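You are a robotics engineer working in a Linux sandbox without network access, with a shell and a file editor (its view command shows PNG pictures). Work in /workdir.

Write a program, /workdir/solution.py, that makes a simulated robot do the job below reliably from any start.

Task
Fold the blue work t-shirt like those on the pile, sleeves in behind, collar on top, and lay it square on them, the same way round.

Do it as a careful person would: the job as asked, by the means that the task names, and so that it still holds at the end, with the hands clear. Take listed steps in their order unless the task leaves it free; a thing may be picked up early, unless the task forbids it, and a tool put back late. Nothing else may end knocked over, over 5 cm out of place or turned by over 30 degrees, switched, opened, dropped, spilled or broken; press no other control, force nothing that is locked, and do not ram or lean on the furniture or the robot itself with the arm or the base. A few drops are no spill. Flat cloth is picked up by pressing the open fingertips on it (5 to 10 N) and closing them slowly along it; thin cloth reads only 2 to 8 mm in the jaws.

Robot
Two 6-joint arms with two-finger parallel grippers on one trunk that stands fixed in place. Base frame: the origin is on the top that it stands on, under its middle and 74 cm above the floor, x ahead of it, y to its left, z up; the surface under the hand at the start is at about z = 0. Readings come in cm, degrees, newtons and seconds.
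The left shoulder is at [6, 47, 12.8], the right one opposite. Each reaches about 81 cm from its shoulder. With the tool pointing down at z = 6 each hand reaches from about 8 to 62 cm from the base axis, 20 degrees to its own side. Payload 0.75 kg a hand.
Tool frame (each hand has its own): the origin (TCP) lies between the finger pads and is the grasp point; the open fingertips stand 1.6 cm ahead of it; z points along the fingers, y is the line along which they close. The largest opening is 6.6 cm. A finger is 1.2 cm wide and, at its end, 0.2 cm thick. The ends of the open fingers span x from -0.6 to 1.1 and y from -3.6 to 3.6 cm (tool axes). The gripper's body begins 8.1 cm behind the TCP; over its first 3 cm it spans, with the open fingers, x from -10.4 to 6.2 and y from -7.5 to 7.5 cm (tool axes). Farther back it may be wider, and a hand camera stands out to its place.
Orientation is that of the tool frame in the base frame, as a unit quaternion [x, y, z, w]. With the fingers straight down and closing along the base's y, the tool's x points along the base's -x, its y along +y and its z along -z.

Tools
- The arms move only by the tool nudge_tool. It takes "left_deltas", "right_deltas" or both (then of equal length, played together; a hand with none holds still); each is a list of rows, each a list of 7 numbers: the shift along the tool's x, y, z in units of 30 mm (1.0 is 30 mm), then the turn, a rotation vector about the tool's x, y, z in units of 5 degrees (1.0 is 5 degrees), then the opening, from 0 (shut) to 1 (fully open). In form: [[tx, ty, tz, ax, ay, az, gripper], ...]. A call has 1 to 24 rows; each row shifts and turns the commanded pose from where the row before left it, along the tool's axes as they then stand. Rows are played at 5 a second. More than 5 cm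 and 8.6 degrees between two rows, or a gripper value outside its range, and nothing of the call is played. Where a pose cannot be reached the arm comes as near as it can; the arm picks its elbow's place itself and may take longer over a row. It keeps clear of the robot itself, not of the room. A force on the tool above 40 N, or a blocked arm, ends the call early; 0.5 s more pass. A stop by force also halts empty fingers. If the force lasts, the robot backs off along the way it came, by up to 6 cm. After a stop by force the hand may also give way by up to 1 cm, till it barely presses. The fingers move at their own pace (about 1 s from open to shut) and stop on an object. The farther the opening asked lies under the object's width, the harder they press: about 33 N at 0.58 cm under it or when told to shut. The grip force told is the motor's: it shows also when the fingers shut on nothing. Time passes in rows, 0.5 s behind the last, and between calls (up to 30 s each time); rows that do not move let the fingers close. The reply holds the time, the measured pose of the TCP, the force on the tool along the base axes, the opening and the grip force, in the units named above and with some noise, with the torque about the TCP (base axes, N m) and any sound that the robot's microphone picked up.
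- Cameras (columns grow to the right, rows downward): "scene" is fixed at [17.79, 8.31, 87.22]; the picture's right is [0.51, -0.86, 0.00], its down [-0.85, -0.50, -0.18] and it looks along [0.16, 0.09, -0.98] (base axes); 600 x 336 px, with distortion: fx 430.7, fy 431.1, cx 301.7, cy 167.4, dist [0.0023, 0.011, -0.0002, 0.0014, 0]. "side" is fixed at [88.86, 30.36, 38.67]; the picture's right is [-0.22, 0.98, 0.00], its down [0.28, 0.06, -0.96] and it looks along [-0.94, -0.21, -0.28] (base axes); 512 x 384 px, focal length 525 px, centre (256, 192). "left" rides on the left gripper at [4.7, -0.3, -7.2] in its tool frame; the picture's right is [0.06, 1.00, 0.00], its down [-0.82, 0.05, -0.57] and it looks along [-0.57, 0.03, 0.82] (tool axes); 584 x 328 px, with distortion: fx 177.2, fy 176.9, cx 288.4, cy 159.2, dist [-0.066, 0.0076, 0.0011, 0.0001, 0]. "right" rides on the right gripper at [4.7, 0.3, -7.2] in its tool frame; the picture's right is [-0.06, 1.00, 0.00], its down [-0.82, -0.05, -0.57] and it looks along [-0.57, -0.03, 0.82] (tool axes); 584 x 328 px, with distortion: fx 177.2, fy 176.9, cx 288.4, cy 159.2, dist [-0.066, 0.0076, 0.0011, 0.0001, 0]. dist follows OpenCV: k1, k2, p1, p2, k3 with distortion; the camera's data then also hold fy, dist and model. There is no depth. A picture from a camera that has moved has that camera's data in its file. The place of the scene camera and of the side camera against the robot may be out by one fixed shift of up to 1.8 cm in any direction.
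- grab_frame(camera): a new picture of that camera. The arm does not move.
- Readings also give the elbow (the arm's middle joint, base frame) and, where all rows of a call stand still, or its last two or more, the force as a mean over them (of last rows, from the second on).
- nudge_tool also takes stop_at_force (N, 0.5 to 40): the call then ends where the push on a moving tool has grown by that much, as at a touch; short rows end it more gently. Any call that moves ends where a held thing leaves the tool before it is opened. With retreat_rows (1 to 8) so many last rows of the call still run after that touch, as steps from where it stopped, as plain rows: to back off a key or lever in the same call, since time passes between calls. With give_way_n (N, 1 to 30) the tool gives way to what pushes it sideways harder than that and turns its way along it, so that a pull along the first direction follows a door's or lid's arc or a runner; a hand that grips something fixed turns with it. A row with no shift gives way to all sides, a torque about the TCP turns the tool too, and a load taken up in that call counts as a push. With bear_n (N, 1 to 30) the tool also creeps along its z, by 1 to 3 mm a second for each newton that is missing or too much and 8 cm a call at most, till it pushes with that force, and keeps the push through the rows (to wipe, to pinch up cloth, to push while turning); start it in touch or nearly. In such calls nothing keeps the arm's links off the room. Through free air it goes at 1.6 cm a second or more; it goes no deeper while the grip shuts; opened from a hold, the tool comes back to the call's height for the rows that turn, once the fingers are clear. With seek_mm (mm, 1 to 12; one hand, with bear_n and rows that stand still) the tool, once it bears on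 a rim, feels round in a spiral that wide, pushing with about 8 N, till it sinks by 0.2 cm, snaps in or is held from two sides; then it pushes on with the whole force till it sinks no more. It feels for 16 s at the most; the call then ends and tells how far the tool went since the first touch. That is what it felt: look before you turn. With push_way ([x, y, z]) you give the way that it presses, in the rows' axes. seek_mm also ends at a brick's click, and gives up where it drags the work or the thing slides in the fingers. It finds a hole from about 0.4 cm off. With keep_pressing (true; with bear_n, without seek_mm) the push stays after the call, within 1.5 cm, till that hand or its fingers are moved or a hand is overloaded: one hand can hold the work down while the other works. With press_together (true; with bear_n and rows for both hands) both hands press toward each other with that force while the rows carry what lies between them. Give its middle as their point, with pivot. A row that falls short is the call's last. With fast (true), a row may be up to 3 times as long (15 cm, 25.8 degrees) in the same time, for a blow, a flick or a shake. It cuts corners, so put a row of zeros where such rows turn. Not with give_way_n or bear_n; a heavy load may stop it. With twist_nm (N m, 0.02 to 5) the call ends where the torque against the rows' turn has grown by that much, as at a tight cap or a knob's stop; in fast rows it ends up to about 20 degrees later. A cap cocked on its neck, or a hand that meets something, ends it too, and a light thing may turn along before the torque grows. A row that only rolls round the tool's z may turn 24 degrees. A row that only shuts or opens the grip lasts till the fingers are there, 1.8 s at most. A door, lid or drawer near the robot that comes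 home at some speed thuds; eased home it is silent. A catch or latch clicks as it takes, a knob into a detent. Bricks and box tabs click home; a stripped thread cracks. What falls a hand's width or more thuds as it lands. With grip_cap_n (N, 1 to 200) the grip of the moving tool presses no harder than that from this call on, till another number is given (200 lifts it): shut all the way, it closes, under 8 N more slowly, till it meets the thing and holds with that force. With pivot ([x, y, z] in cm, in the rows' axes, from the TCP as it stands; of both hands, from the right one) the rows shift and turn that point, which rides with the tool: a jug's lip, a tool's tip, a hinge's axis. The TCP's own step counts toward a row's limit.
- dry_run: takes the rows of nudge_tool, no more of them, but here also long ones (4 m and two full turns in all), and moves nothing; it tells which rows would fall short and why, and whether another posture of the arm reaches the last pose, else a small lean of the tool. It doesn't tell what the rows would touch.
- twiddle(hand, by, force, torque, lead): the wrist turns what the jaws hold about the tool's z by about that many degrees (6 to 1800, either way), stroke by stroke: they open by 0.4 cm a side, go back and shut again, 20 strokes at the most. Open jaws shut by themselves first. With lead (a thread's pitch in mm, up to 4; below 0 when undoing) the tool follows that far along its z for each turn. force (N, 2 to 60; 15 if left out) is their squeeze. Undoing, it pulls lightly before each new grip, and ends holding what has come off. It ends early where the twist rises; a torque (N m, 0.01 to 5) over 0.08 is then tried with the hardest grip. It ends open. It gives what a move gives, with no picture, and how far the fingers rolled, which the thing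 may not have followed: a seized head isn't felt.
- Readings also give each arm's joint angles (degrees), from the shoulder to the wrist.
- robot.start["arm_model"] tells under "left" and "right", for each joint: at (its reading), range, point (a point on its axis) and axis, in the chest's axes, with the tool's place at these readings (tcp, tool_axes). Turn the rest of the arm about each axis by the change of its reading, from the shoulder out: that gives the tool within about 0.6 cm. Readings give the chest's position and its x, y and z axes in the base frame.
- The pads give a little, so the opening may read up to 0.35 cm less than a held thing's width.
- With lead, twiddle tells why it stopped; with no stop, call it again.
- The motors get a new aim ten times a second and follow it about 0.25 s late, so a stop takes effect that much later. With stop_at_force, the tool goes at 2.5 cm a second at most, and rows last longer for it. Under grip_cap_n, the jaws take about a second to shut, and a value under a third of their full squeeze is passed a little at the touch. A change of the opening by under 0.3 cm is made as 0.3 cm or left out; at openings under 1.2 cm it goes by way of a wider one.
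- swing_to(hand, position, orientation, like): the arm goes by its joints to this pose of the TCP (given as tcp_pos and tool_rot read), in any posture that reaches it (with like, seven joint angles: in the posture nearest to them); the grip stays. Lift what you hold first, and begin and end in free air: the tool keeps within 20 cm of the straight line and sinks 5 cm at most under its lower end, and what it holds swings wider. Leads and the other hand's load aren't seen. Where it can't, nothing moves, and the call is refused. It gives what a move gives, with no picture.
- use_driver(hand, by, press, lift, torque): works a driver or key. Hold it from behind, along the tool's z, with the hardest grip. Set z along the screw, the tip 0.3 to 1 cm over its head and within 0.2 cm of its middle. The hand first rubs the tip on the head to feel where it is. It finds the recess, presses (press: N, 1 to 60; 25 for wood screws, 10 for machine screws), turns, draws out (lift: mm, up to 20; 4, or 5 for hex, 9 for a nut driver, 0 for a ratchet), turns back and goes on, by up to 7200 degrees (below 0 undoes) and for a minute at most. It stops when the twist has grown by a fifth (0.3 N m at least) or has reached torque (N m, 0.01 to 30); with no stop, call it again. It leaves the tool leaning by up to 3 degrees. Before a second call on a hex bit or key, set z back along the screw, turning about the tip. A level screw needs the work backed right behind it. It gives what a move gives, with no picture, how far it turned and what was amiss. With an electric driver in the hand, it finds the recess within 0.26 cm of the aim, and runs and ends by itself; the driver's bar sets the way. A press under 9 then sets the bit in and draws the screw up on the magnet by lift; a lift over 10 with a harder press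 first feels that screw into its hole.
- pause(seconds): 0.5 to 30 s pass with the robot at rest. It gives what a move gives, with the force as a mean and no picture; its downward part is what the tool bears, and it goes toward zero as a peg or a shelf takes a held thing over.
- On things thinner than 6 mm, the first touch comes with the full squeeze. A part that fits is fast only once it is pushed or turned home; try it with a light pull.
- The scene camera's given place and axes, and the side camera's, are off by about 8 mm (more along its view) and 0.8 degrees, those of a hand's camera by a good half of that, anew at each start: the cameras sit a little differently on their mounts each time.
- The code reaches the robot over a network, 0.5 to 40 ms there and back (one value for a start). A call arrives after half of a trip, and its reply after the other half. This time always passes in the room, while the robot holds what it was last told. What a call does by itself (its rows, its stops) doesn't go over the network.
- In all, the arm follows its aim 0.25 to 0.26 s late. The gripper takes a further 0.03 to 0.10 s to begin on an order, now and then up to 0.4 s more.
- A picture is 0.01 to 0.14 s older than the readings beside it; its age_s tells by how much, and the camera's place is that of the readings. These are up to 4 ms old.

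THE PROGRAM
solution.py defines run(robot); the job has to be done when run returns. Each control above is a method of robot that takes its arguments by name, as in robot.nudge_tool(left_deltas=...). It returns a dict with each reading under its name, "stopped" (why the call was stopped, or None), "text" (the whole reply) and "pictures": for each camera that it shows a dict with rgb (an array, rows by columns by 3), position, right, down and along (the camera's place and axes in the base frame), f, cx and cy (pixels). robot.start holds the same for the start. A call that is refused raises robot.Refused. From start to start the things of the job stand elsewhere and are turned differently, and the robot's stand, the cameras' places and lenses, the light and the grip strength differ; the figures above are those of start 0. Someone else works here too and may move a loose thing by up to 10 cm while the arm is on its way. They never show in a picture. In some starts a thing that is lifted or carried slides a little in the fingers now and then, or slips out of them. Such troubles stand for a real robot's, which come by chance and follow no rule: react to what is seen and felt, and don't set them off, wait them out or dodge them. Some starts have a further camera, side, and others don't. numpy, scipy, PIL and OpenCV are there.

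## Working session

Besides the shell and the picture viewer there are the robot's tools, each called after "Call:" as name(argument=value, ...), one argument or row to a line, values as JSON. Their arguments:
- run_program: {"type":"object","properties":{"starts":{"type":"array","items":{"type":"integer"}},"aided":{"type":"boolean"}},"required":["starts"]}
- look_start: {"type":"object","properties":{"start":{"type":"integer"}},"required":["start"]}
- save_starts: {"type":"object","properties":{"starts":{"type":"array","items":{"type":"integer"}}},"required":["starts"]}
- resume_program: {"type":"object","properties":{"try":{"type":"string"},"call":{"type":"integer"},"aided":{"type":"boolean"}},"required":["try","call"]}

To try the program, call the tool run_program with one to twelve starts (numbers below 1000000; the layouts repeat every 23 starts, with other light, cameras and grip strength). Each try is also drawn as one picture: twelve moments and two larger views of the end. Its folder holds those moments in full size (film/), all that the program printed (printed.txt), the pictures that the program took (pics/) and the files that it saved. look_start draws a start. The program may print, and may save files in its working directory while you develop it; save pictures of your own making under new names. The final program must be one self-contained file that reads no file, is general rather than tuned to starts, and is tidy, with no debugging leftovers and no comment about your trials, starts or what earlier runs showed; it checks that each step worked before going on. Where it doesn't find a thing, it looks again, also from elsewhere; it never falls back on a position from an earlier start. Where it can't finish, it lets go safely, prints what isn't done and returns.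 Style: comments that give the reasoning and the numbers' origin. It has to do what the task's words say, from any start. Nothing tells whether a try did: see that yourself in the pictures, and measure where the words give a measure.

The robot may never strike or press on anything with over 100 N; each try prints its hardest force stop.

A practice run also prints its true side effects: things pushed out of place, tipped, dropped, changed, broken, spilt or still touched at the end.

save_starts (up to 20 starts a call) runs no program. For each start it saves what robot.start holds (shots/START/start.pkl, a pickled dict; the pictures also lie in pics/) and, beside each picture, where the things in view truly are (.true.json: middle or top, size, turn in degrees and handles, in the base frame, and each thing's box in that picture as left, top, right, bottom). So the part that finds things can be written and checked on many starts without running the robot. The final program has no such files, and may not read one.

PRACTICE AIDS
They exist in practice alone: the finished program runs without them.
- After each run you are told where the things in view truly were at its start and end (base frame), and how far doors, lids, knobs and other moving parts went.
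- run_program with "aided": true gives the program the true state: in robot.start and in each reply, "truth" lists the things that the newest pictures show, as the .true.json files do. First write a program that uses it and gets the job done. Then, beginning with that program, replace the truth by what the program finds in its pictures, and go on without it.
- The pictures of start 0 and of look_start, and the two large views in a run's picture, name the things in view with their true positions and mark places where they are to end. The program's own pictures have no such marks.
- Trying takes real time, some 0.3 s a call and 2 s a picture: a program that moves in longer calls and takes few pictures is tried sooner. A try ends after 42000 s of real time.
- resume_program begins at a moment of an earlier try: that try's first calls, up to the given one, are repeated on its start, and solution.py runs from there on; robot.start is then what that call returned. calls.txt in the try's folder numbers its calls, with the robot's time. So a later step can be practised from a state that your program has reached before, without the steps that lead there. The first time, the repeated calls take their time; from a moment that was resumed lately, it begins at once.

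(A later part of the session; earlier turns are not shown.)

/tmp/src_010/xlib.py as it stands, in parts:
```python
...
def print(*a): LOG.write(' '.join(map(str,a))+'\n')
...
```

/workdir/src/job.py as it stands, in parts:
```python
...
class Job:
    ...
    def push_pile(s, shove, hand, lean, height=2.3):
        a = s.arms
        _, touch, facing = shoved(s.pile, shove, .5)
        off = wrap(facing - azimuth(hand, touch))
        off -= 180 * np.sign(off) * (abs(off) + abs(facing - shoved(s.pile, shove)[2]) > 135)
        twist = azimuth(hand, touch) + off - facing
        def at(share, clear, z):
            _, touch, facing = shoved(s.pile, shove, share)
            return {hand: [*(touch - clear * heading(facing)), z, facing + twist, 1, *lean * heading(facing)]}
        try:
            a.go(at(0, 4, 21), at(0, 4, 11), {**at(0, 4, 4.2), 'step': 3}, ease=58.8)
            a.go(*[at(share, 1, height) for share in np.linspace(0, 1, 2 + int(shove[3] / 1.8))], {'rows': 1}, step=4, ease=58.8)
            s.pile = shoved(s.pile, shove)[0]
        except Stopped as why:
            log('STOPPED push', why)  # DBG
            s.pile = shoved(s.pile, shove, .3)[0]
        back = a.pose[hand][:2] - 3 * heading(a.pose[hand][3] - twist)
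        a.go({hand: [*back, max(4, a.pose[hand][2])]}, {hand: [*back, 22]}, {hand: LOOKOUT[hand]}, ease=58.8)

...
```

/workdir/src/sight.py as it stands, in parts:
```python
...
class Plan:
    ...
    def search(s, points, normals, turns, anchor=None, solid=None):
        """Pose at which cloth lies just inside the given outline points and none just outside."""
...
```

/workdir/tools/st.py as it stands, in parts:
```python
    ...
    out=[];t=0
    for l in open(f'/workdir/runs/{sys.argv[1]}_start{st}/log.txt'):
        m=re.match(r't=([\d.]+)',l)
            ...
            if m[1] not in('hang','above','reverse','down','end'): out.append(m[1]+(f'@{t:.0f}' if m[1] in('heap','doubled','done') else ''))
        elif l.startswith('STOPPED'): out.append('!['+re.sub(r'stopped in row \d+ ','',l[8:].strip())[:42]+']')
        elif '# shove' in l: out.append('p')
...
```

Call:
run_program(
  starts=[1,2,3,5,7,8,9,12,14,15,4,21],
  aided=true,
)

```text
start 1: the program ran to its end; ended at 158 s after 104 calls; force stops 1, the hardest at 40 N; side effects: none; picture: runs/021_start1/film.png
truly, at the start (base frame, cm): blue work t-shirt middle [34.8, -17.4, 4.4], its own corners (two of the hem, then the upper outer ends) [[36.8, -24.1, 0.1], [34.0, -3.2, 0.8], [40.3, -11.4, 0.1], [39.7, -15.3, 0.1]], the middle of its top edge [41.3, -9.6, 0.1], 14% lying open; folded blue t-shirt middle [33.1, 23.7, 4.9], turned 82.0 degrees; folded blue t-shirt middle [31.9, 23.9, 2.9], turned 84.0 degrees; folded blue t-shirt middle [32.6, 24.4, 0.9], turned 81.0 degrees
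truly, at the end (base frame, cm): blue work t-shirt middle [34.9, -17.3, 4.4], its own corners (two of the hem, then the upper outer ends) [[36.8, -24.1, 0.1], [36.7, -3.9, 1.2], [40.4, -11.5, 0.1], [39.7, -15.3, 0.1]], the middle of its top edge [41.3, -9.6, 0.1], 14% lying open; folded blue t-shirt middle [31.8, 23.4, 4.9], turned 86.0 degrees

start 2: the program ran to its end; ended at 129 s after 86 calls; force stops 0; side effects: none; picture: runs/021_start2/film.png
truly, at the start (base frame, cm): blue work t-shirt middle [21.3, 22.8, 4.4], its own corners (two of the hem, then the upper outer ends) [[23.9, 29.3, 0.1], [13.4, 11.1, 0.9], [13.3, 21.4, 0.1], [16.2, 24.1, 0.1]], the middle of its top edge [11.5, 20.5, 0.1], 14% lying open; folded blue t-shirt middle [30.1, -15.1, 4.9], turned -106.0 degrees; folded blue t-shirt middle [31.2, -14.7, 2.9], turned -105.0 degrees; folded blue t-shirt middle [30.5, -14.8, 0.9], turned -108.0 degrees
truly, at the end (base frame, cm): blue work t-shirt middle [21.3, 22.8, 4.4], its own corners (two of the hem, then the upper outer ends) [[23.9, 29.3, 0.1], [13.4, 11.1, 0.9], [13.3, 21.4, 0.1], [16.2, 24.1, 0.1]], the middle of its top edge [11.5, 20.5, 0.1], 14% lying open

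start 3: the program ran to its end; ended at 138 s after 86 calls; force stops 0; side effects: none; picture: runs/021_start3/film.png
truly, at the start (base frame, cm): blue work t-shirt middle [23.5, 16.2, 4.4], its own corners (two of the hem, then the upper outer ends) [[25.0, 23.0, 0.1], [17.5, 3.4, 0.9], [15.8, 13.5, 0.1], [18.2, 16.6, 0.1]], the middle of its top edge [14.2, 12.4, 0.1], 14% lying open; folded blue t-shirt middle [31.0, -23.1, 4.9], turned -101.0 degrees; folded blue t-shirt middle [32.1, -23.2, 2.9], turned -100.0 degrees; folded blue t-shirt middle [31.4, -23.4, 0.9], turned -102.0 degrees
truly, at the end (base frame, cm): blue work t-shirt middle [23.5, 16.2, 4.4], its own corners (two of the hem, then the upper outer ends) [[25.0, 23.0, 0.1], [17.5, 3.4, 0.9], [15.8, 13.5, 0.1], [18.2, 16.6, 0.1]], the middle of its top edge [14.2, 12.4, 0.1], 14% lying open; folded blue t-shirt middle [31.3, -23.2, 4.9], turned -108.0 degrees

start 5: the program ran to its end; ended at 153 s after 106 calls; force stops 2, the hardest at 40 N; side effects: none; picture: runs/021_start5/film.png
truly, at the start (base frame, cm): blue work t-shirt middle [39.6, -20.9, 4.4], its own corners (two of the hem, then the upper outer ends) [[37.7, -27.6, 0.1], [46.3, -8.4, 0.8], [47.4, -18.6, 0.1], [44.8, -21.6, 0.1]], the middle of its top edge [49.1, -17.6, 0.1], 14% lying open; folded blue t-shirt middle [31.1, 20.2, 4.9], turned 78.0 degrees; folded blue t-shirt middle [30.0, 20.1, 2.9], turned 79.0 degrees; folded blue t-shirt middle [30.7, 20.3, 0.9], turned 76.0 degrees
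truly, at the end (base frame, cm): blue work t-shirt middle [39.6, -20.9, 4.4], its own corners (two of the hem, then the upper outer ends) [[37.7, -27.6, 0.1], [46.3, -8.4, 0.8], [47.4, -18.6, 0.1], [44.8, -21.6, 0.1]], the middle of its top edge [49.1, -17.6, 0.1], 14% lying open

start 7: the program ran to its end; ended at 188 s after 140 calls; force stops 1, the hardest at 40 N; side effects: none; picture: runs/021_start7/film.png
truly, at the start (base frame, cm): blue work t-shirt middle [35.7, -14.6, 4.4], its own corners (two of the hem, then the upper outer ends) [[37.1, -21.4, 0.1], [35.9, -0.4, 0.8], [41.6, -9.0, 0.1], [40.7, -12.8, 0.1]], the middle of its top edge [42.7, -7.3, 0.1], 14% lying open; folded blue t-shirt middle [35.5, 34.5, 4.9], turned 102.0 degrees; folded blue t-shirt middle [34.7, 33.7, 2.9], turned 103.0 degrees; folded blue t-shirt middle [35.1, 34.1, 0.9], turned 100.0 degrees
truly, at the end (base frame, cm): blue work t-shirt middle [35.9, -14.4, 4.3], its own corners (two of the hem, then the upper outer ends) [[37.1, -21.4, 0.1], [36.1, -0.4, 0.8], [41.7, -9.2, 0.1], [40.7, -12.8, 0.1]], the middle of its top edge [42.9, -7.4, 0.1], 14% lying open; folded blue t-shirt middle [34.8, 34.7, 4.9], turned 96.0 degrees; folded blue t-shirt middle [33.7, 33.4, 2.9], turned 100.0 degrees; folded blue t-shirt middle [34.0, 33.6, 0.9], turned 99.0 degrees

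start 8: the program ran to its end; ended at 146 s after 98 calls; force stops 0; side effects: none; picture: runs/021_start8/film.png
truly, at the start (base frame, cm): blue work t-shirt middle [28.5, -20.9, 4.4], its own corners (two of the hem, then the upper outer ends) [[26.8, -27.7, 0.1], [34.8, -8.3, 0.9], [36.2, -18.4, 0.1], [33.8, -21.5, 0.1]], the middle of its top edge [37.9, -17.4, 0.1], 14% lying open; folded blue t-shirt middle [28.7, 15.9, 4.9], turned 82.0 degrees; folded blue t-shirt middle [27.5, 16.1, 2.9], turned 83.0 degrees; folded blue t-shirt middle [28.2, 16.6, 0.9], turned 81.0 degrees
truly, at the end (base frame, cm): blue work t-shirt middle [28.5, -20.8, 4.3], its own corners (two of the hem, then the upper outer ends) [[26.8, -27.7, 0.1], [34.8, -8.3, 0.9], [36.2, -18.5, 0.1], [33.8, -21.5, 0.1]], the middle of its top edge [37.9, -17.4, 0.1], 14% lying open

start 9: the program ran to its end; ended at 146 s after 98 calls; force stops 0; side effects: none; picture: runs/021_start9/film.png
truly, at the start (base frame, cm): blue work t-shirt middle [36.6, -12.4, 4.4], its own corners (two of the hem, then the upper outer ends) [[37.0, -19.4, 0.1], [39.0, 1.5, 0.8], [43.3, -7.8, 0.1], [41.8, -11.5, 0.1]], the middle of its top edge [44.7, -6.3, 0.1], 14% lying open; folded blue t-shirt middle [30.0, 20.6, 4.9], turned 73.0 degrees; folded blue t-shirt middle [28.9, 20.1, 2.9], turned 74.0 degrees; folded blue t-shirt middle [29.7, 20.3, 0.9], turned 72.0 degrees
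truly, at the end (base frame, cm): blue work t-shirt middle [36.6, -12.4, 4.4], its own corners (two of the hem, then the upper outer ends) [[37.0, -19.4, 0.1], [39.3, 1.3, 1.1], [43.3, -7.8, 0.1], [41.8, -11.5, 0.1]], the middle of its top edge [44.7, -6.3, 0.1], 14% lying open

start 12: the program ran to its end; ended at 170 s after 116 calls; force stops 1, the hardest at 40 N; side effects: none; picture: runs/021_start12/film.png
truly, at the start (base frame, cm): blue work t-shirt middle [24.9, 26.9, 4.4], its own corners (two of the hem, then the upper outer ends) [[23.2, 33.7, 0.1], [25.1, 12.8, 0.8], [19.2, 21.1, 0.1], [20.0, 25.0, 0.1]], the middle of its top edge [18.2, 19.4, 0.1], 13% lying open; folded blue t-shirt middle [27.1, -13.5, 4.9], turned -92.0 degrees; folded blue t-shirt middle [28.4, -13.0, 2.9], turned -91.0 degrees; folded blue t-shirt middle [27.8, -13.9, 0.9], turned -94.0 degrees
truly, at the end (base frame, cm): blue work t-shirt middle [24.9, 26.9, 4.4], its own corners (two of the hem, then the upper outer ends) [[23.2, 33.7, 0.1], [25.1, 12.8, 0.8], [19.2, 21.1, 0.1], [20.0, 25.0, 0.1]], the middle of its top edge [18.2, 19.4, 0.1], 13% lying open

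start 14: the program ran to its end; ended at 144 s after 98 calls; force stops 0; side effects: none; picture: runs/021_start14/film.png
truly, at the start (base frame, cm): blue work t-shirt middle [22.0, 23.3, 4.4], its own corners (two of the hem, then the upper outer ends) [[22.9, 30.2, 0.1], [17.1, 10.1, 0.8], [14.6, 20.0, 0.1], [16.7, 23.3, 0.1]], the middle of its top edge [13.0, 18.7, 0.1], 14% lying open; folded blue t-shirt middle [28.6, -18.3, 4.9], turned -93.0 degrees; folded blue t-shirt middle [29.8, -18.0, 2.9], turned -92.0 degrees; folded blue t-shirt middle [29.2, -18.9, 0.9], turned -95.0 degrees
truly, at the end (base frame, cm): blue work t-shirt middle [22.0, 23.3, 4.4], its own corners (two of the hem, then the upper outer ends) [[22.9, 30.2, 0.1], [17.1, 10.1, 0.8], [14.6, 20.0, 0.1], [16.7, 23.3, 0.1]], the middle of its top edge [13.0, 18.7, 0.1], 14% lying open

start 15: the program ran to its end; ended at 179 s after 127 calls; force stops 3, the hardest at 46 N; side effects: none; picture: runs/021_start15/film.png
truly, at the start (base frame, cm): blue work t-shirt middle [36.2, -24.2, 4.4], its own corners (two of the hem, then the upper outer ends) [[37.8, -31.0, 0.1], [36.1, -10.0, 0.8], [42.0, -18.5, 0.1], [41.2, -22.3, 0.1]], the middle of its top edge [43.0, -16.8, 0.1], 14% lying open; folded blue t-shirt middle [30.6, 16.7, 4.9], turned 99.0 degrees; folded blue t-shirt middle [29.7, 15.5, 2.9], turned 100.0 degrees; folded blue t-shirt middle [30.1, 15.9, 0.9], turned 97.0 degrees
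truly, at the end (base frame, cm): blue work t-shirt middle [36.2, -24.2, 4.4], its own corners (two of the hem, then the upper outer ends) [[37.8, -31.0, 0.1], [36.1, -10.0, 0.8], [42.0, -18.5, 0.1], [41.2, -22.3, 0.1]], the middle of its top edge [43.0, -16.8, 0.1], 14% lying open

start 4: the program ran to its end; ended at 140 s after 86 calls; force stops 0; side effects: tee pile tipped; tee pile tipped; tee pile tipped; tee pile on the floor; tee pile on the floor; tee pile on the floor; picture: runs/021_start4/film.png
truly, at the start (base frame, cm): blue work t-shirt middle [40.3, 4.9, 4.4], its own corners (two of the hem, then the upper outer ends) [[41.0, -2.0, 0.1], [41.9, 18.9, 0.8], [46.7, 9.9, 0.1], [45.4, 6.1, 0.1]], the middle of its top edge [48.0, 11.4, 0.1], 14% lying open; folded blue t-shirt middle [37.0, 54.0, 4.9], turned 95.0 degrees; folded blue t-shirt middle [36.0, 52.6, 2.9], turned 96.0 degrees
truly, at the end (base frame, cm): blue work t-shirt middle [35.3, -2.5, 4.3], its own corners (two of the hem, then the upper outer ends) [[40.6, -5.4, 0.1], [23.3, 3.0, 0.4], [35.3, 3.7, 0.8], [40.3, 3.2, 0.1]], the middle of its top edge [40.9, 3.8, 0.2], 12% lying open

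start 21: the program ran to its end; ended at 164 s after 105 calls; force stops 0; side effects: none; picture: runs/021_start21/film.png
truly, at the start (base frame, cm): blue work t-shirt middle [29.8, 10.6, 4.4], its own corners (two of the hem, then the upper outer ends) [[27.1, 4.2, 0.1], [37.9, 22.2, 0.9], [37.8, 11.9, 0.1], [34.9, 9.3, 0.1]], the middle of its top edge [39.6, 12.7, 0.1], 14% lying open; folded blue t-shirt middle [35.9, 62.8, 4.9], turned 97.0 degrees
truly, at the end (base frame, cm): blue work t-shirt middle [16.6, 3.7, 4.3], its own corners (two of the hem, then the upper outer ends) [[16.8, -2.7, 0.1], [20.6, 15.6, 0.6], [21.1, 5.5, 0.1], [22.3, 3.7, 0.1]], the middle of its top edge [23.1, 5.6, 0.2], 13% lying open; folded blue t-shirt middle [40.7, 62.0, 4.9], turned 89.0 degrees; folded blue t-shirt middle [39.3, 61.6, 2.9], turned 91.0 degrees; folded blue t-shirt middle [39.5, 62.1, 0.9], turned 90.0 degrees
```

```bash
cd /workdir; cat > tools/ps.py <<'EOF'
# ps.py run starts: pushes, with slab shear
import sys,re,numpy as np
for st in sys.argv[2:]:
    print('--',st); cur=None; sl=None; s0=None
    for l in open(f'/workdir/runs/{sys.argv[1]}_start{st}/log.txt'):
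        if '# table' in l: print(l.strip().split(' 1.0')[0][:80])
        if l.startswith(('VARIANT','LOADED','HOME')) or l.startswith('STOPPED') and not l.startswith('STOPPED push'): print(l.strip())
        if '# slabs' in l:
            a=eval(l.split(None,3)[3]); sl=''
            if len(a)==3:
                a=np.array(a,float); d=a[2]-a[0]; d[3]=(d[3]+90)%180-90; sl=f'sh{np.hypot(*d[:2]):.1f}/{d[3]:.0f}'
        if '# shove' in l: cur=l.strip()[8:].split(' goal')[0].replace('.0,',',').replace('.0]',']').replace(' ',''); F=[]
        elif l.startswith('t=') and cur: F.append(re.search(r't(\d+) e\[([^]]*)\] F\[([^]]*)\]',l).groups())
        elif l.startswith('STOPPED push'): cur+=' STOP%d '%len(F)+l[13:].replace('the force on the tool passed its limit at','').replace('stopped in ','')[:30].strip()
        elif '# pile' in l and cur:
            m=re.search(r'pile (\[.*?\]) wanted (\[.*?\]) (.*)',l); d=np.array(eval(m[1]))-eval(m[2]); d[2]=(d[2]+180)%360-180
            print(cur,'err',str(d.round(1).tolist()).replace(' ',''),m[3],sl,'|',' '.join(F[min(1,len(F)-1)]).replace('.0','').replace(', ',',')); cur=None
EOF
python tools/ps.py 021 4 1 5 7 12 15
```

```text
-- 4
# table [59.2, 18.6, nan, 69.0] pile [36.2, 53.9, 93.5] 0.9903846383094788 [(8, 
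VARIANT 22 2.0
[36.2,53.9,93.5][2,2,18,38]P err [-2.1,1.9,3.3] 1.0  | 0 0.1,0.2,0.2 -7,7,0
[23.8,22.1,19.8][0,5,0,14]P err [-0.8,-1.1,-1.6] 1.0  | 0 -0.3,-0.1,0 -7,5,1
LOADED
[36.7,23.1,-4.4][2,-11,-18,8]P err [-1.2,-0.5,-9.1] 1.0  | 22 0.7,-0,0.1 14,1,2
[27.7,23,24.8][0,-5,9,30]P err [-0.7,-2.0,-0.6] 0.88 sh0.6/-2 | 22 -0.5,-0.3,0.1 -8,4,2
[47.3,42.7,50.4][2,-11,-18,8]P err [2.0,-0.5,-6.6] 0.91 sh1.1/-2 | 22 0.4,0.4,0.1 9,10,4
[44.4,36.1,82.1][0,-5,18,30]P err [6.1,-3.3,-3.0] 0.44 sh1.1/-2 | 22 0.6,-2.9,0.2 9,-13,9
[38.2,65.5,85.7][2,0,-9,12]P err [9.1,3.5,6.4] 0.55 sh0.9/-2 | 22 -0.2,1.6,0.2 6,18,11
HOME
[36.3,53.6,94.3][2,2,18,36]P err [4.8,-16.0,-35.5] -0.12  | 0 -0,0,-0.1 -10,8,0
[28.1,21,21.4][0,2,18,10]P err [-4.0,-18.2,-3.7] -0.18  | 0 0.2,-0.2,-0.2 5,-9,-2
LOADED
[36.8,25.9,1.1][2,-11,-18,12]P err [2.0,-19.4,6.2] -0.19  | 22 0.8,-0.1,0.1 12,4,3
[25.5,23.5,58.5][0,0,0,34]P err [0.0,0.0,0.0] 0.0  | 22 0.3,-0.4,0.2 -0,-1,4
[43.3,52.5,58.5][2,-5,-18,8]P err [0.0,0.0,0.0] 0.0  | 22 0.7,0.5,0.2 13,12,11
[38.4,46.2,82][0,-9,18,8]P err [0.0,0.0,0.0] 0.0  | 22 -0.1,-3.2,0.2 4,-12,11
HOME
-- 1
# table [59.8, 28.6, 69.7, nan] pile [32.7, 23.7, 82.2]
[32.7,23.7,82.2][0,2,-9,30]P err [0.4,0.7,-1.1] 1.0 sh0.7/3 | 0 0.1,-0.2,-0.2 10,-5,-3
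VARIANT 0 2.3
[41.1,53.3,83.5][2,2,9,38]P err [-0.5,1.7,-0.1] 1.0  | 0 0.5,0.7,-0.5 11,-3,-2
[26.1,21.2,32.1][0,9,-9,12]P err [0.5,0.1,-1.4] 1.0  | 0 -0.3,0.2,-0.1 -7,6,3
LOADED
[38.3,23.4,5][2,-9,9,20]P err [0.7,-0.2,2.7] 1.0  | 0 0.4,0.3,-0.1 10,-6,-2
[23,11.8,50.6][0,-2,-18,16]P err [-0.9,0.8,-1.5] 1.0  | 0 -0.5,-0.6,-0.6 3,-8,-1
HOME
[32.5,24.4,81.4][0,2,-9,30]P err [0.2,0.4,-0.5] 1.0 sh1.1/2 | 0 -0.2,-0.4,-0.2 5,-4,-4
[41.2,53.6,83.3][2,0,18,36]P err [-2.8,5.1,0.0] 1.0  | 0 0.2,0.6,0.1 -9,6,0
[29.9,24.9,32.4][0,5,-9,6]P err [0.8,0.6,-0.6] 1.0  | 0 0,-0,-0.2 2,-8,-1
[36.3,27.6,26.5][0,9,-18,6]P err [0.4,0.3,-1.5] 1.0  | 0 -0.2,0.1,-0.1 -9,3,3
[42.7,28.4,16.9][2,5,18,6]P STOP2 row 4 (left hand):  40 N (the err [1.5,0.9,5.3] 1.0  | 0 7.4,8.5,-0.4 -19,6,0
[42.7,28.4,16.9][2,5,18,6]P err [-0.1,0.7,0.7] 1.0  | 0 0.7,1.1,-0.5 21,-8,-0
LOADED
[37.2,26.4,-0.1][1,-2,0,16]P err [0.5,0.7,-1.5] 1.0 sh0.2/-1 | 0 -0.1,-0.4,-0.5 12,-10,-3
[36.3,43.1,8.7][3,-2,-9,8]P err [0.4,-0.6,-0.4] 1.0 sh1.5/-1 | 0 0.2,0.2,-0.2 7,3,-4
[37.5,34.6,20.8][0,5,-18,8]P err [0.6,0.0,-0.1] 0.96 sh1.1/-1 | 0 -0.3,0,-0.2 -9,4,1
[46.1,34.9,19.8][2,-9,-9,18]P err [2.4,-0.2,2.4] 1.0  | 0 0.3,-0,-0.1 9,-2,-1
[36,23.1,86.5][1,2,0,4]P err [-0.6,0.3,1.4] 1.0  | 0 0.7,0.9,-0.6 20,-8,2
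HOME
-- 5
# table [59.5, nan, 69.7, nan] pile [30.4, 19.9, 77.9]
[30.4,19.9,77.9][2,2,18,6]P err [-1.0,0.1,-2.6] 1.0  | 0 0.2,0.6,0 -8,7,1
[29.4,14,63.2][0,-2,0,40]P err [2.0,0.5,-5.4] 0.99 sh0.5/-1 | 0 0,-0.3,-0.3 12,-5,-3
VARIANT 14 2.0
[41,53,83.5][2,0,18,38]P err [-3.5,6.6,-8.6] 1.0  | 0 0.3,0.4,0 -9,7,0
[27.8,24.3,21.2][0,9,-9,10]P err [-0.2,-1.1,-6.3] 1.0  | 0 -0.2,0.2,-0.1 -7,4,2
LOADED
[37.5,23.5,-6.6][0,-11,-9,6]P STOP2 row 5 (left hand):  40 N (the err [0.4,0.4,0.2] 1.0  | 14 -8.1,2.6,-0.1 4,-12,-0
[39.6,23.5,1.2][2,-9,9,18]P err [-1.1,0.3,1.6] 0.96  | 14 -0,0.2,-0 11,-4,-4
[23.1,15.1,41.4][0,-9,-18,8]P err [-1.2,0.9,-4.8] 1.0  | 14 -0.5,-0,0 -9,16,0
[28,21,70][3,-5,-9,2]P err [-0.1,0.0,-1.2] 1.0  | 14 -0.3,0.7,0.1 -2,9,1
HOME
[29.7,20.1,73.8][0,0,-9,32]P err [2.3,0.0,-7.4] 1.0 sh1.0/-1 | 0 -0.1,-0.6,-0.3 10,-6,-2
[39.6,51,89.3][2,2,9,42]P err [-1.8,1.4,-6.5] 0.97  | 0 -0.3,0.1,0.1 -7,7,-0
[23.9,14.6,26][0,0,18,16]P err [0.2,-2.6,-6.4] 1.0  | 0 -0.4,-0,-0.1 4,-9,-2
[37.5,20.6,-3][1,-2,0,4]P err [0.5,-0.4,-2.6] 1.0  | 0 -1.4,-1,-0.6 11,-20,-0
LOADED
[38.2,24.2,-3.1][3,-5,0,8]P err [-1.0,-0.7,-4.2] 1.0  | 14 0,0.1,0 9,-0,-3
[37.7,15.6,5.5][2,-5,-9,14]P err [-0.2,-0.4,-0.3] 0.98  | 14 0.3,0.2,-0.2 12,-5,-3
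[24,12.2,37.5][0,-11,-9,10]N STOP2 row 4 (right hand):  40 N (the err [-2.0,-0.1,-7.3] 0.98  | 14 -16.9,-7.6,0.1 6,13,-2
[24.4,13.8,42.8][0,-11,-18,8]N err [-2.1,0.0,-1.3] 1.0  | 14 -0.9,-0.1,0 -12,-16,1
HOME
-- 7
# table [59.1, 29.0, 79.0, 77.7] pile [34.7, 34.3, 101.5]
[34.7,34.3,101.5][0,5,-9,20]P err [1.5,-0.1,-5.1] 0.73 sh0.8/1 | 0 -0,-0.6,-0.2 10,-4,-4
[38.3,54,78.9][1,-2,-18,2]P err [-1.0,0.1,-1.1] 0.68 sh0.7/1 | 0 0.7,-2.1,-0.6 21,-1,2
VARIANT 22 2.0
[36.5,54.9,83.7][2,0,18,38]P err [-1.2,0.5,2.0] 1.0  | 0 0.1,0.1,-0 -8,6,0
[25.7,20,32.1][0,5,9,12]P err [-0.1,-1.9,-1.3] 1.0  | 0 -0,-0.6,-0 4,-9,-3
LOADED
[36.2,23.5,3.1][2,-2,-18,12]P err [0.7,-2.0,0.9] 1.0  | 22 0.5,-0.1,-0.1 13,-1,3
[25,22,28.3][0,-11,-9,16]P STOP1 a row fell short err [-4.1,-2.3,-20.2] 1.0  | 4 -0,0.2,-0.6 -6,-1,-11
[25,22,28.3][0,-11,-9,16]P STOP1 a row fell short err [-4.1,-2.3,-20.3] 1.0  | 4 0.1,-0.2,-0.4 -7,1,-11
[25,22,28.3][0,-11,-9,16]P STOP1 a row fell short err [-4.1,-2.3,-20.2] 1.0  | 4 0.1,0.4,-0.6 -6,-1,-11
[25,22,28.3][0,-11,-9,16]P STOP1 a row fell short err [-4.1,-2.3,-20.2] 1.0  | 4 -0.1,0.1,-0.6 -6,0,-10
[25,22,28.3][0,-11,-9,16]P STOP1 a row fell short err [-4.1,-2.3,-20.3] 1.0  | 4 0.1,0.1,-0.7 -6,-1,-11
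[25,22,28.3][0,-11,-9,16]P STOP1 a row fell short err [-4.1,-2.3,-20.3] 1.0  | 4 0.2,0.3,-0.8 -6,0,-11
[25,22,28.3][0,-11,-9,16]P STOP1 a row fell short err [-4.1,-2.3,-20.2] 1.0  | 4 0.1,-0.1,-0.8 -7,-1,-10
[25,22,28.3][0,-11,-9,16]P STOP1 a row fell short err [-4.1,-2.3,-20.3] 1.0  | 4 -0.2,-0,-0.6 -6,-1,-11
[25,22,28.3][0,-11,-9,16]P STOP1 a row fell short err [-4.1,-2.3,-20.2] 1.0  | 4 -0.2,0.7,-0.7 -6,-0,-11
[25,22,28.3][0,-11,-9,16]P STOP1 a row fell short err [-4.1,-2.3,-20.2] 1.0  | 4 -0.1,-0.2,-0.9 -7,-0,-10
[25,22,28.3][0,-11,-9,16]P STOP1 a row fell short err [-4.1,-2.3,-20.3] 1.0  | 4 -0,0.2,-0.4 -6,-1,-11
STOPPED the pile does not slide into place
HOME
[36.2,23.5,3.1][0,-9,0,8]P STOP1 row 10 (left hand):  40 N (the err [-13.8,-1.8,17.9] 1.0  | 4 0.1,0.2,-0.2 -5,0,-10
[24.8,21.9,28][0,-5,-9,30]P err [-2.1,-0.5,-1.8] 1.0 sh1.3/0 | 0 -0.4,-0.6,0.1 -11,4,2
[39.5,44.1,95.3][0,2,0,10]P err [1.2,-0.4,-3.9] 0.75 sh0.4/-1 | 0 0,-0.9,-0.2 12,-6,-3
[40.3,53.6,84.9][2,2,9,38]P err [-0.7,-1.7,1.2] 0.99  | 0 -0,-0,-0.6 4,-1,-6
[26,17.7,34.8][0,5,9,14]P err [-0.1,-2.2,-0.9] 1.0  | 0 -0.2,-0.6,0 4,-7,-3
[38.1,21.9,1.6][1,-2,9,4]P err [0.3,-0.9,-0.7] 1.0  | 0 -0.5,-0.8,-0.4 5,-8,-4
LOADED
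[37.7,25,-0.2][2,-9,0,12]P err [-0.1,-0.6,0.7] 1.0  | 22 0.3,-0.1,-0.1 13,0,-2
[26.3,20.9,35.3][0,-11,-9,16]P err [0.1,0.1,-4.4] 1.0 sh1.4/-3 | 22 0.1,-0.5,-0 5,-4,3
HOME
-- 12
# table [73.3, 4.8, nan, 64.9] pile [26.8, -13.3, -92.2]
[26.8,13.3,-87.8][1,9,0,6]P err [-0.3,-0.5,0.4] 1.0  | 0 0.1,0.2,-0.2 0,-3,0
[32.5,12.1,-104.8][2,0,0,14]P err [0.1,0.9,1.0] 1.0  | 0 -0.2,-0.4,-0.6 6,-14,-1
[36.2,26.6,-103.8][2,-2,0,22]P err [-0.5,0.3,2.2] 1.0 sh0.1/4 | 0 -0,-0.3,-0.4 12,-7,-3
VARIANT 8 2.3
[38.3,48.7,-87.4][0,-11,18,16]P err [0.6,0.2,-0.5] 1.0 sh1.8/0 | 0 -0.2,0.2,-0 -8,3,-1
[48.2,36.2,-56.6][3,-5,-18,16]P err [-2.7,-0.9,-11.0] 1.0  | 0 0.2,0.2,-0.1 11,1,-3
[34.1,24.9,-13.8][0,-9,0,4]P err [0.6,0.2,0.5] 1.0  | 0 -0.1,0.3,-0.1 -7,11,-0
LOADED
[38.6,24.5,-1.7][1,9,0,12]P err [0.4,0.9,0.2] 1.0 sh1.4/-2 | 8 0.1,-0.2,-0.3 5,-10,-3
[42.8,36.5,-36.2][0,-5,9,4]P err [-0.5,0.5,-0.2] 1.0 sh1.6/-2 | 8 -0.2,0.2,-0 -11,5,2
[45.9,35.2,-32.9][3,0,18,30]P err [0.3,0.5,2.7] 1.0  | 8 1,1.1,-0.8 18,-10,1
HOME
[26.8,14.3,-85.1][1,9,0,2]P err [0.7,-0.4,-0.5] 1.0  | 0 0.2,0,-0.3 -0,-10,-2
[29.5,14,-91.4][1,9,18,6]P STOP2 row 4 (right hand):  40 N (the err [0.2,-1.2,1.5] 1.0  | 0 -10,-6.4,0.8 -2,2,3
[31.5,13.2,-98.1][2,2,-9,36]P err [-1.4,0.0,0.8] 1.0 sh0.6/2 | 0 -0.5,-1,-0.5 10,-9,-1
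[39.8,47.9,-94.5][0,-5,0,12]P err [0.8,-0.8,-1.4] 1.0 sh1.4/1 | 0 -0.3,-0.1,-0.4 11,2,-3
[41.7,35.2,-76.6][1,-9,-9,6]P err [0.7,0.3,-3.0] 1.0 sh1.7/1 | 0 -0.6,-0.1,-0.4 -11,8,1
[48.1,37.1,-56.9][3,-5,-18,16]P err [-2.6,-1.3,-9.5] 1.0  | 0 -0.2,-0.1,-0.5 12,2,-2
[34,25.5,-12.7][0,-5,-9,4]P err [-0.1,0.1,-0.8] 1.0  | 0 -0.5,0.1,-0.2 -7,10,2
LOADED
[37.8,24.5,-4.3][1,2,-9,18]P err [-0.7,-0.3,-4.8] 1.0 sh1.3/-1 | 8 -0.8,-1.4,-0.5 8,-14,2
[40.5,41.9,-3.8][3,2,18,34]P err [-0.7,0.1,0.3] 1.0  | 8 -0.3,0.3,-0.6 -15,12,0
HOME
-- 15
# table [54.2, nan, 64.8, nan] pile [29.9, 16.8, 99.1]
[29.9,16.8,99.1][3,-5,9,14]P err [-0.2,-0.6,-4.3] 0.82  | 0 -0.2,0.3,-0.2 -7,9,2
[42.6,21.6,104.1][0,2,0,26]P err [1.4,0.1,-1.0] 0.86 sh1.3/1 | 0 0.1,-0,-0.4 11,-6,-5
VARIANT 14 2.0
[41.4,47.5,86.4][2,0,9,40]P err [-0.3,-0.5,3.8] 0.99  | 0 0.3,0.9,0.1 -11,8,0
[34.9,7.9,61.6][0,9,9,10]P err [1.4,-0.9,6.2] 0.89  | 0 0.2,0.3,-0.6 5,-10,-6
[42.3,14.8,32][1,9,9,10]N err [0.2,0.4,2.5] 1.0  | 0 0.2,-0.5,-0.3 -9,-21,0
LOADED
[38.8,24.3,-3.4][0,-11,-18,4]P err [-1.0,0.6,-2.8] 0.94  | 14 -0.1,0.6,-0.2 -7,12,1
STOPPED stopped in row 4 (right hand): the force on the tool passed its limit at 40 N (the readings are from after the stop); the commanded pose is now the measured one
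HOME
[41.7,24.1,13][1,5,-18,2]N err [-3.1,-1.8,-17.0] 1.0  | 19 0.8,-1,-0.1 -13,-18,4
[38.8,24.3,-3.4][3,-2,0,6]P err [3.0,4.4,14.3] 0.94  | 0 0.8,3.2,0 6,13,5
[41.6,22.7,14.8][2,-11,9,12]P err [-0.1,-1.0,-0.8] 1.0  | 0 -0,0.7,-0.6 10,-3,-3
[32.5,14,47.4][0,-5,-9,8]P err [-0.7,0.0,-0.1] 0.97  | 0 -0.5,0.3,-0.5 -12,14,2
[37.2,19.9,65.7][0,-5,9,28]P err [1.8,-0.4,0.0] 0.88 sh0.5/4 | 0 -0.3,-0.8,-0.5 10,-10,1
[40.5,47.3,90.2][2,5,0,34]P err [-0.5,-0.7,2.8] 1.0  | 0 0.2,1,-0.3 -9,7,2
[25,17.5,38.3][0,5,18,14]P err [0.5,-1.7,-0.8] 1.0  | 0 0.2,0.2,-0.4 4,-7,-4
LOADED
[36.6,23.8,-3.7][0,-11,-18,4]P STOP2 row 4 (left hand):  46 N (the err [-1.1,0.3,-5.7] 1.0  | 14 -7.6,5.4,-0.4 2,-9,2
[36.6,23.8,-3.6][0,-11,-18,4]P err [-1.6,1.4,-4.8] 1.0  | 14 -0.6,0.3,0.2 -5,12,0
[38.9,24.4,10.7][0,-11,0,2]P err [-1.4,-0.4,-3.1] 0.98  | 14 -0.6,0,0 -6,11,0
[39.5,24.5,14.7][3,-5,0,4]P err [-0.6,0.2,-1.8] 0.96  | 14 -0.2,0,-0.1 5,0,2
[40.2,20.9,19.3][2,-11,-18,14]P err [1.5,-0.9,-2.3] 1.0  | 14 -0.2,0.1,0.1 9,-6,-2
[30.9,12.4,83.9][0,-11,9,4]N STOP2 row 3 (right hand):  40 N (the err [0.2,-0.8,-2.2] 1.0  | 14 -1.7,-6,-0.3 13,14,1
[31,12.8,85][0,-11,9,4]N err [0.5,0.1,-1.4] 1.0  | 14 0.5,-0.7,0.1 -5,-8,3
HOME
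```

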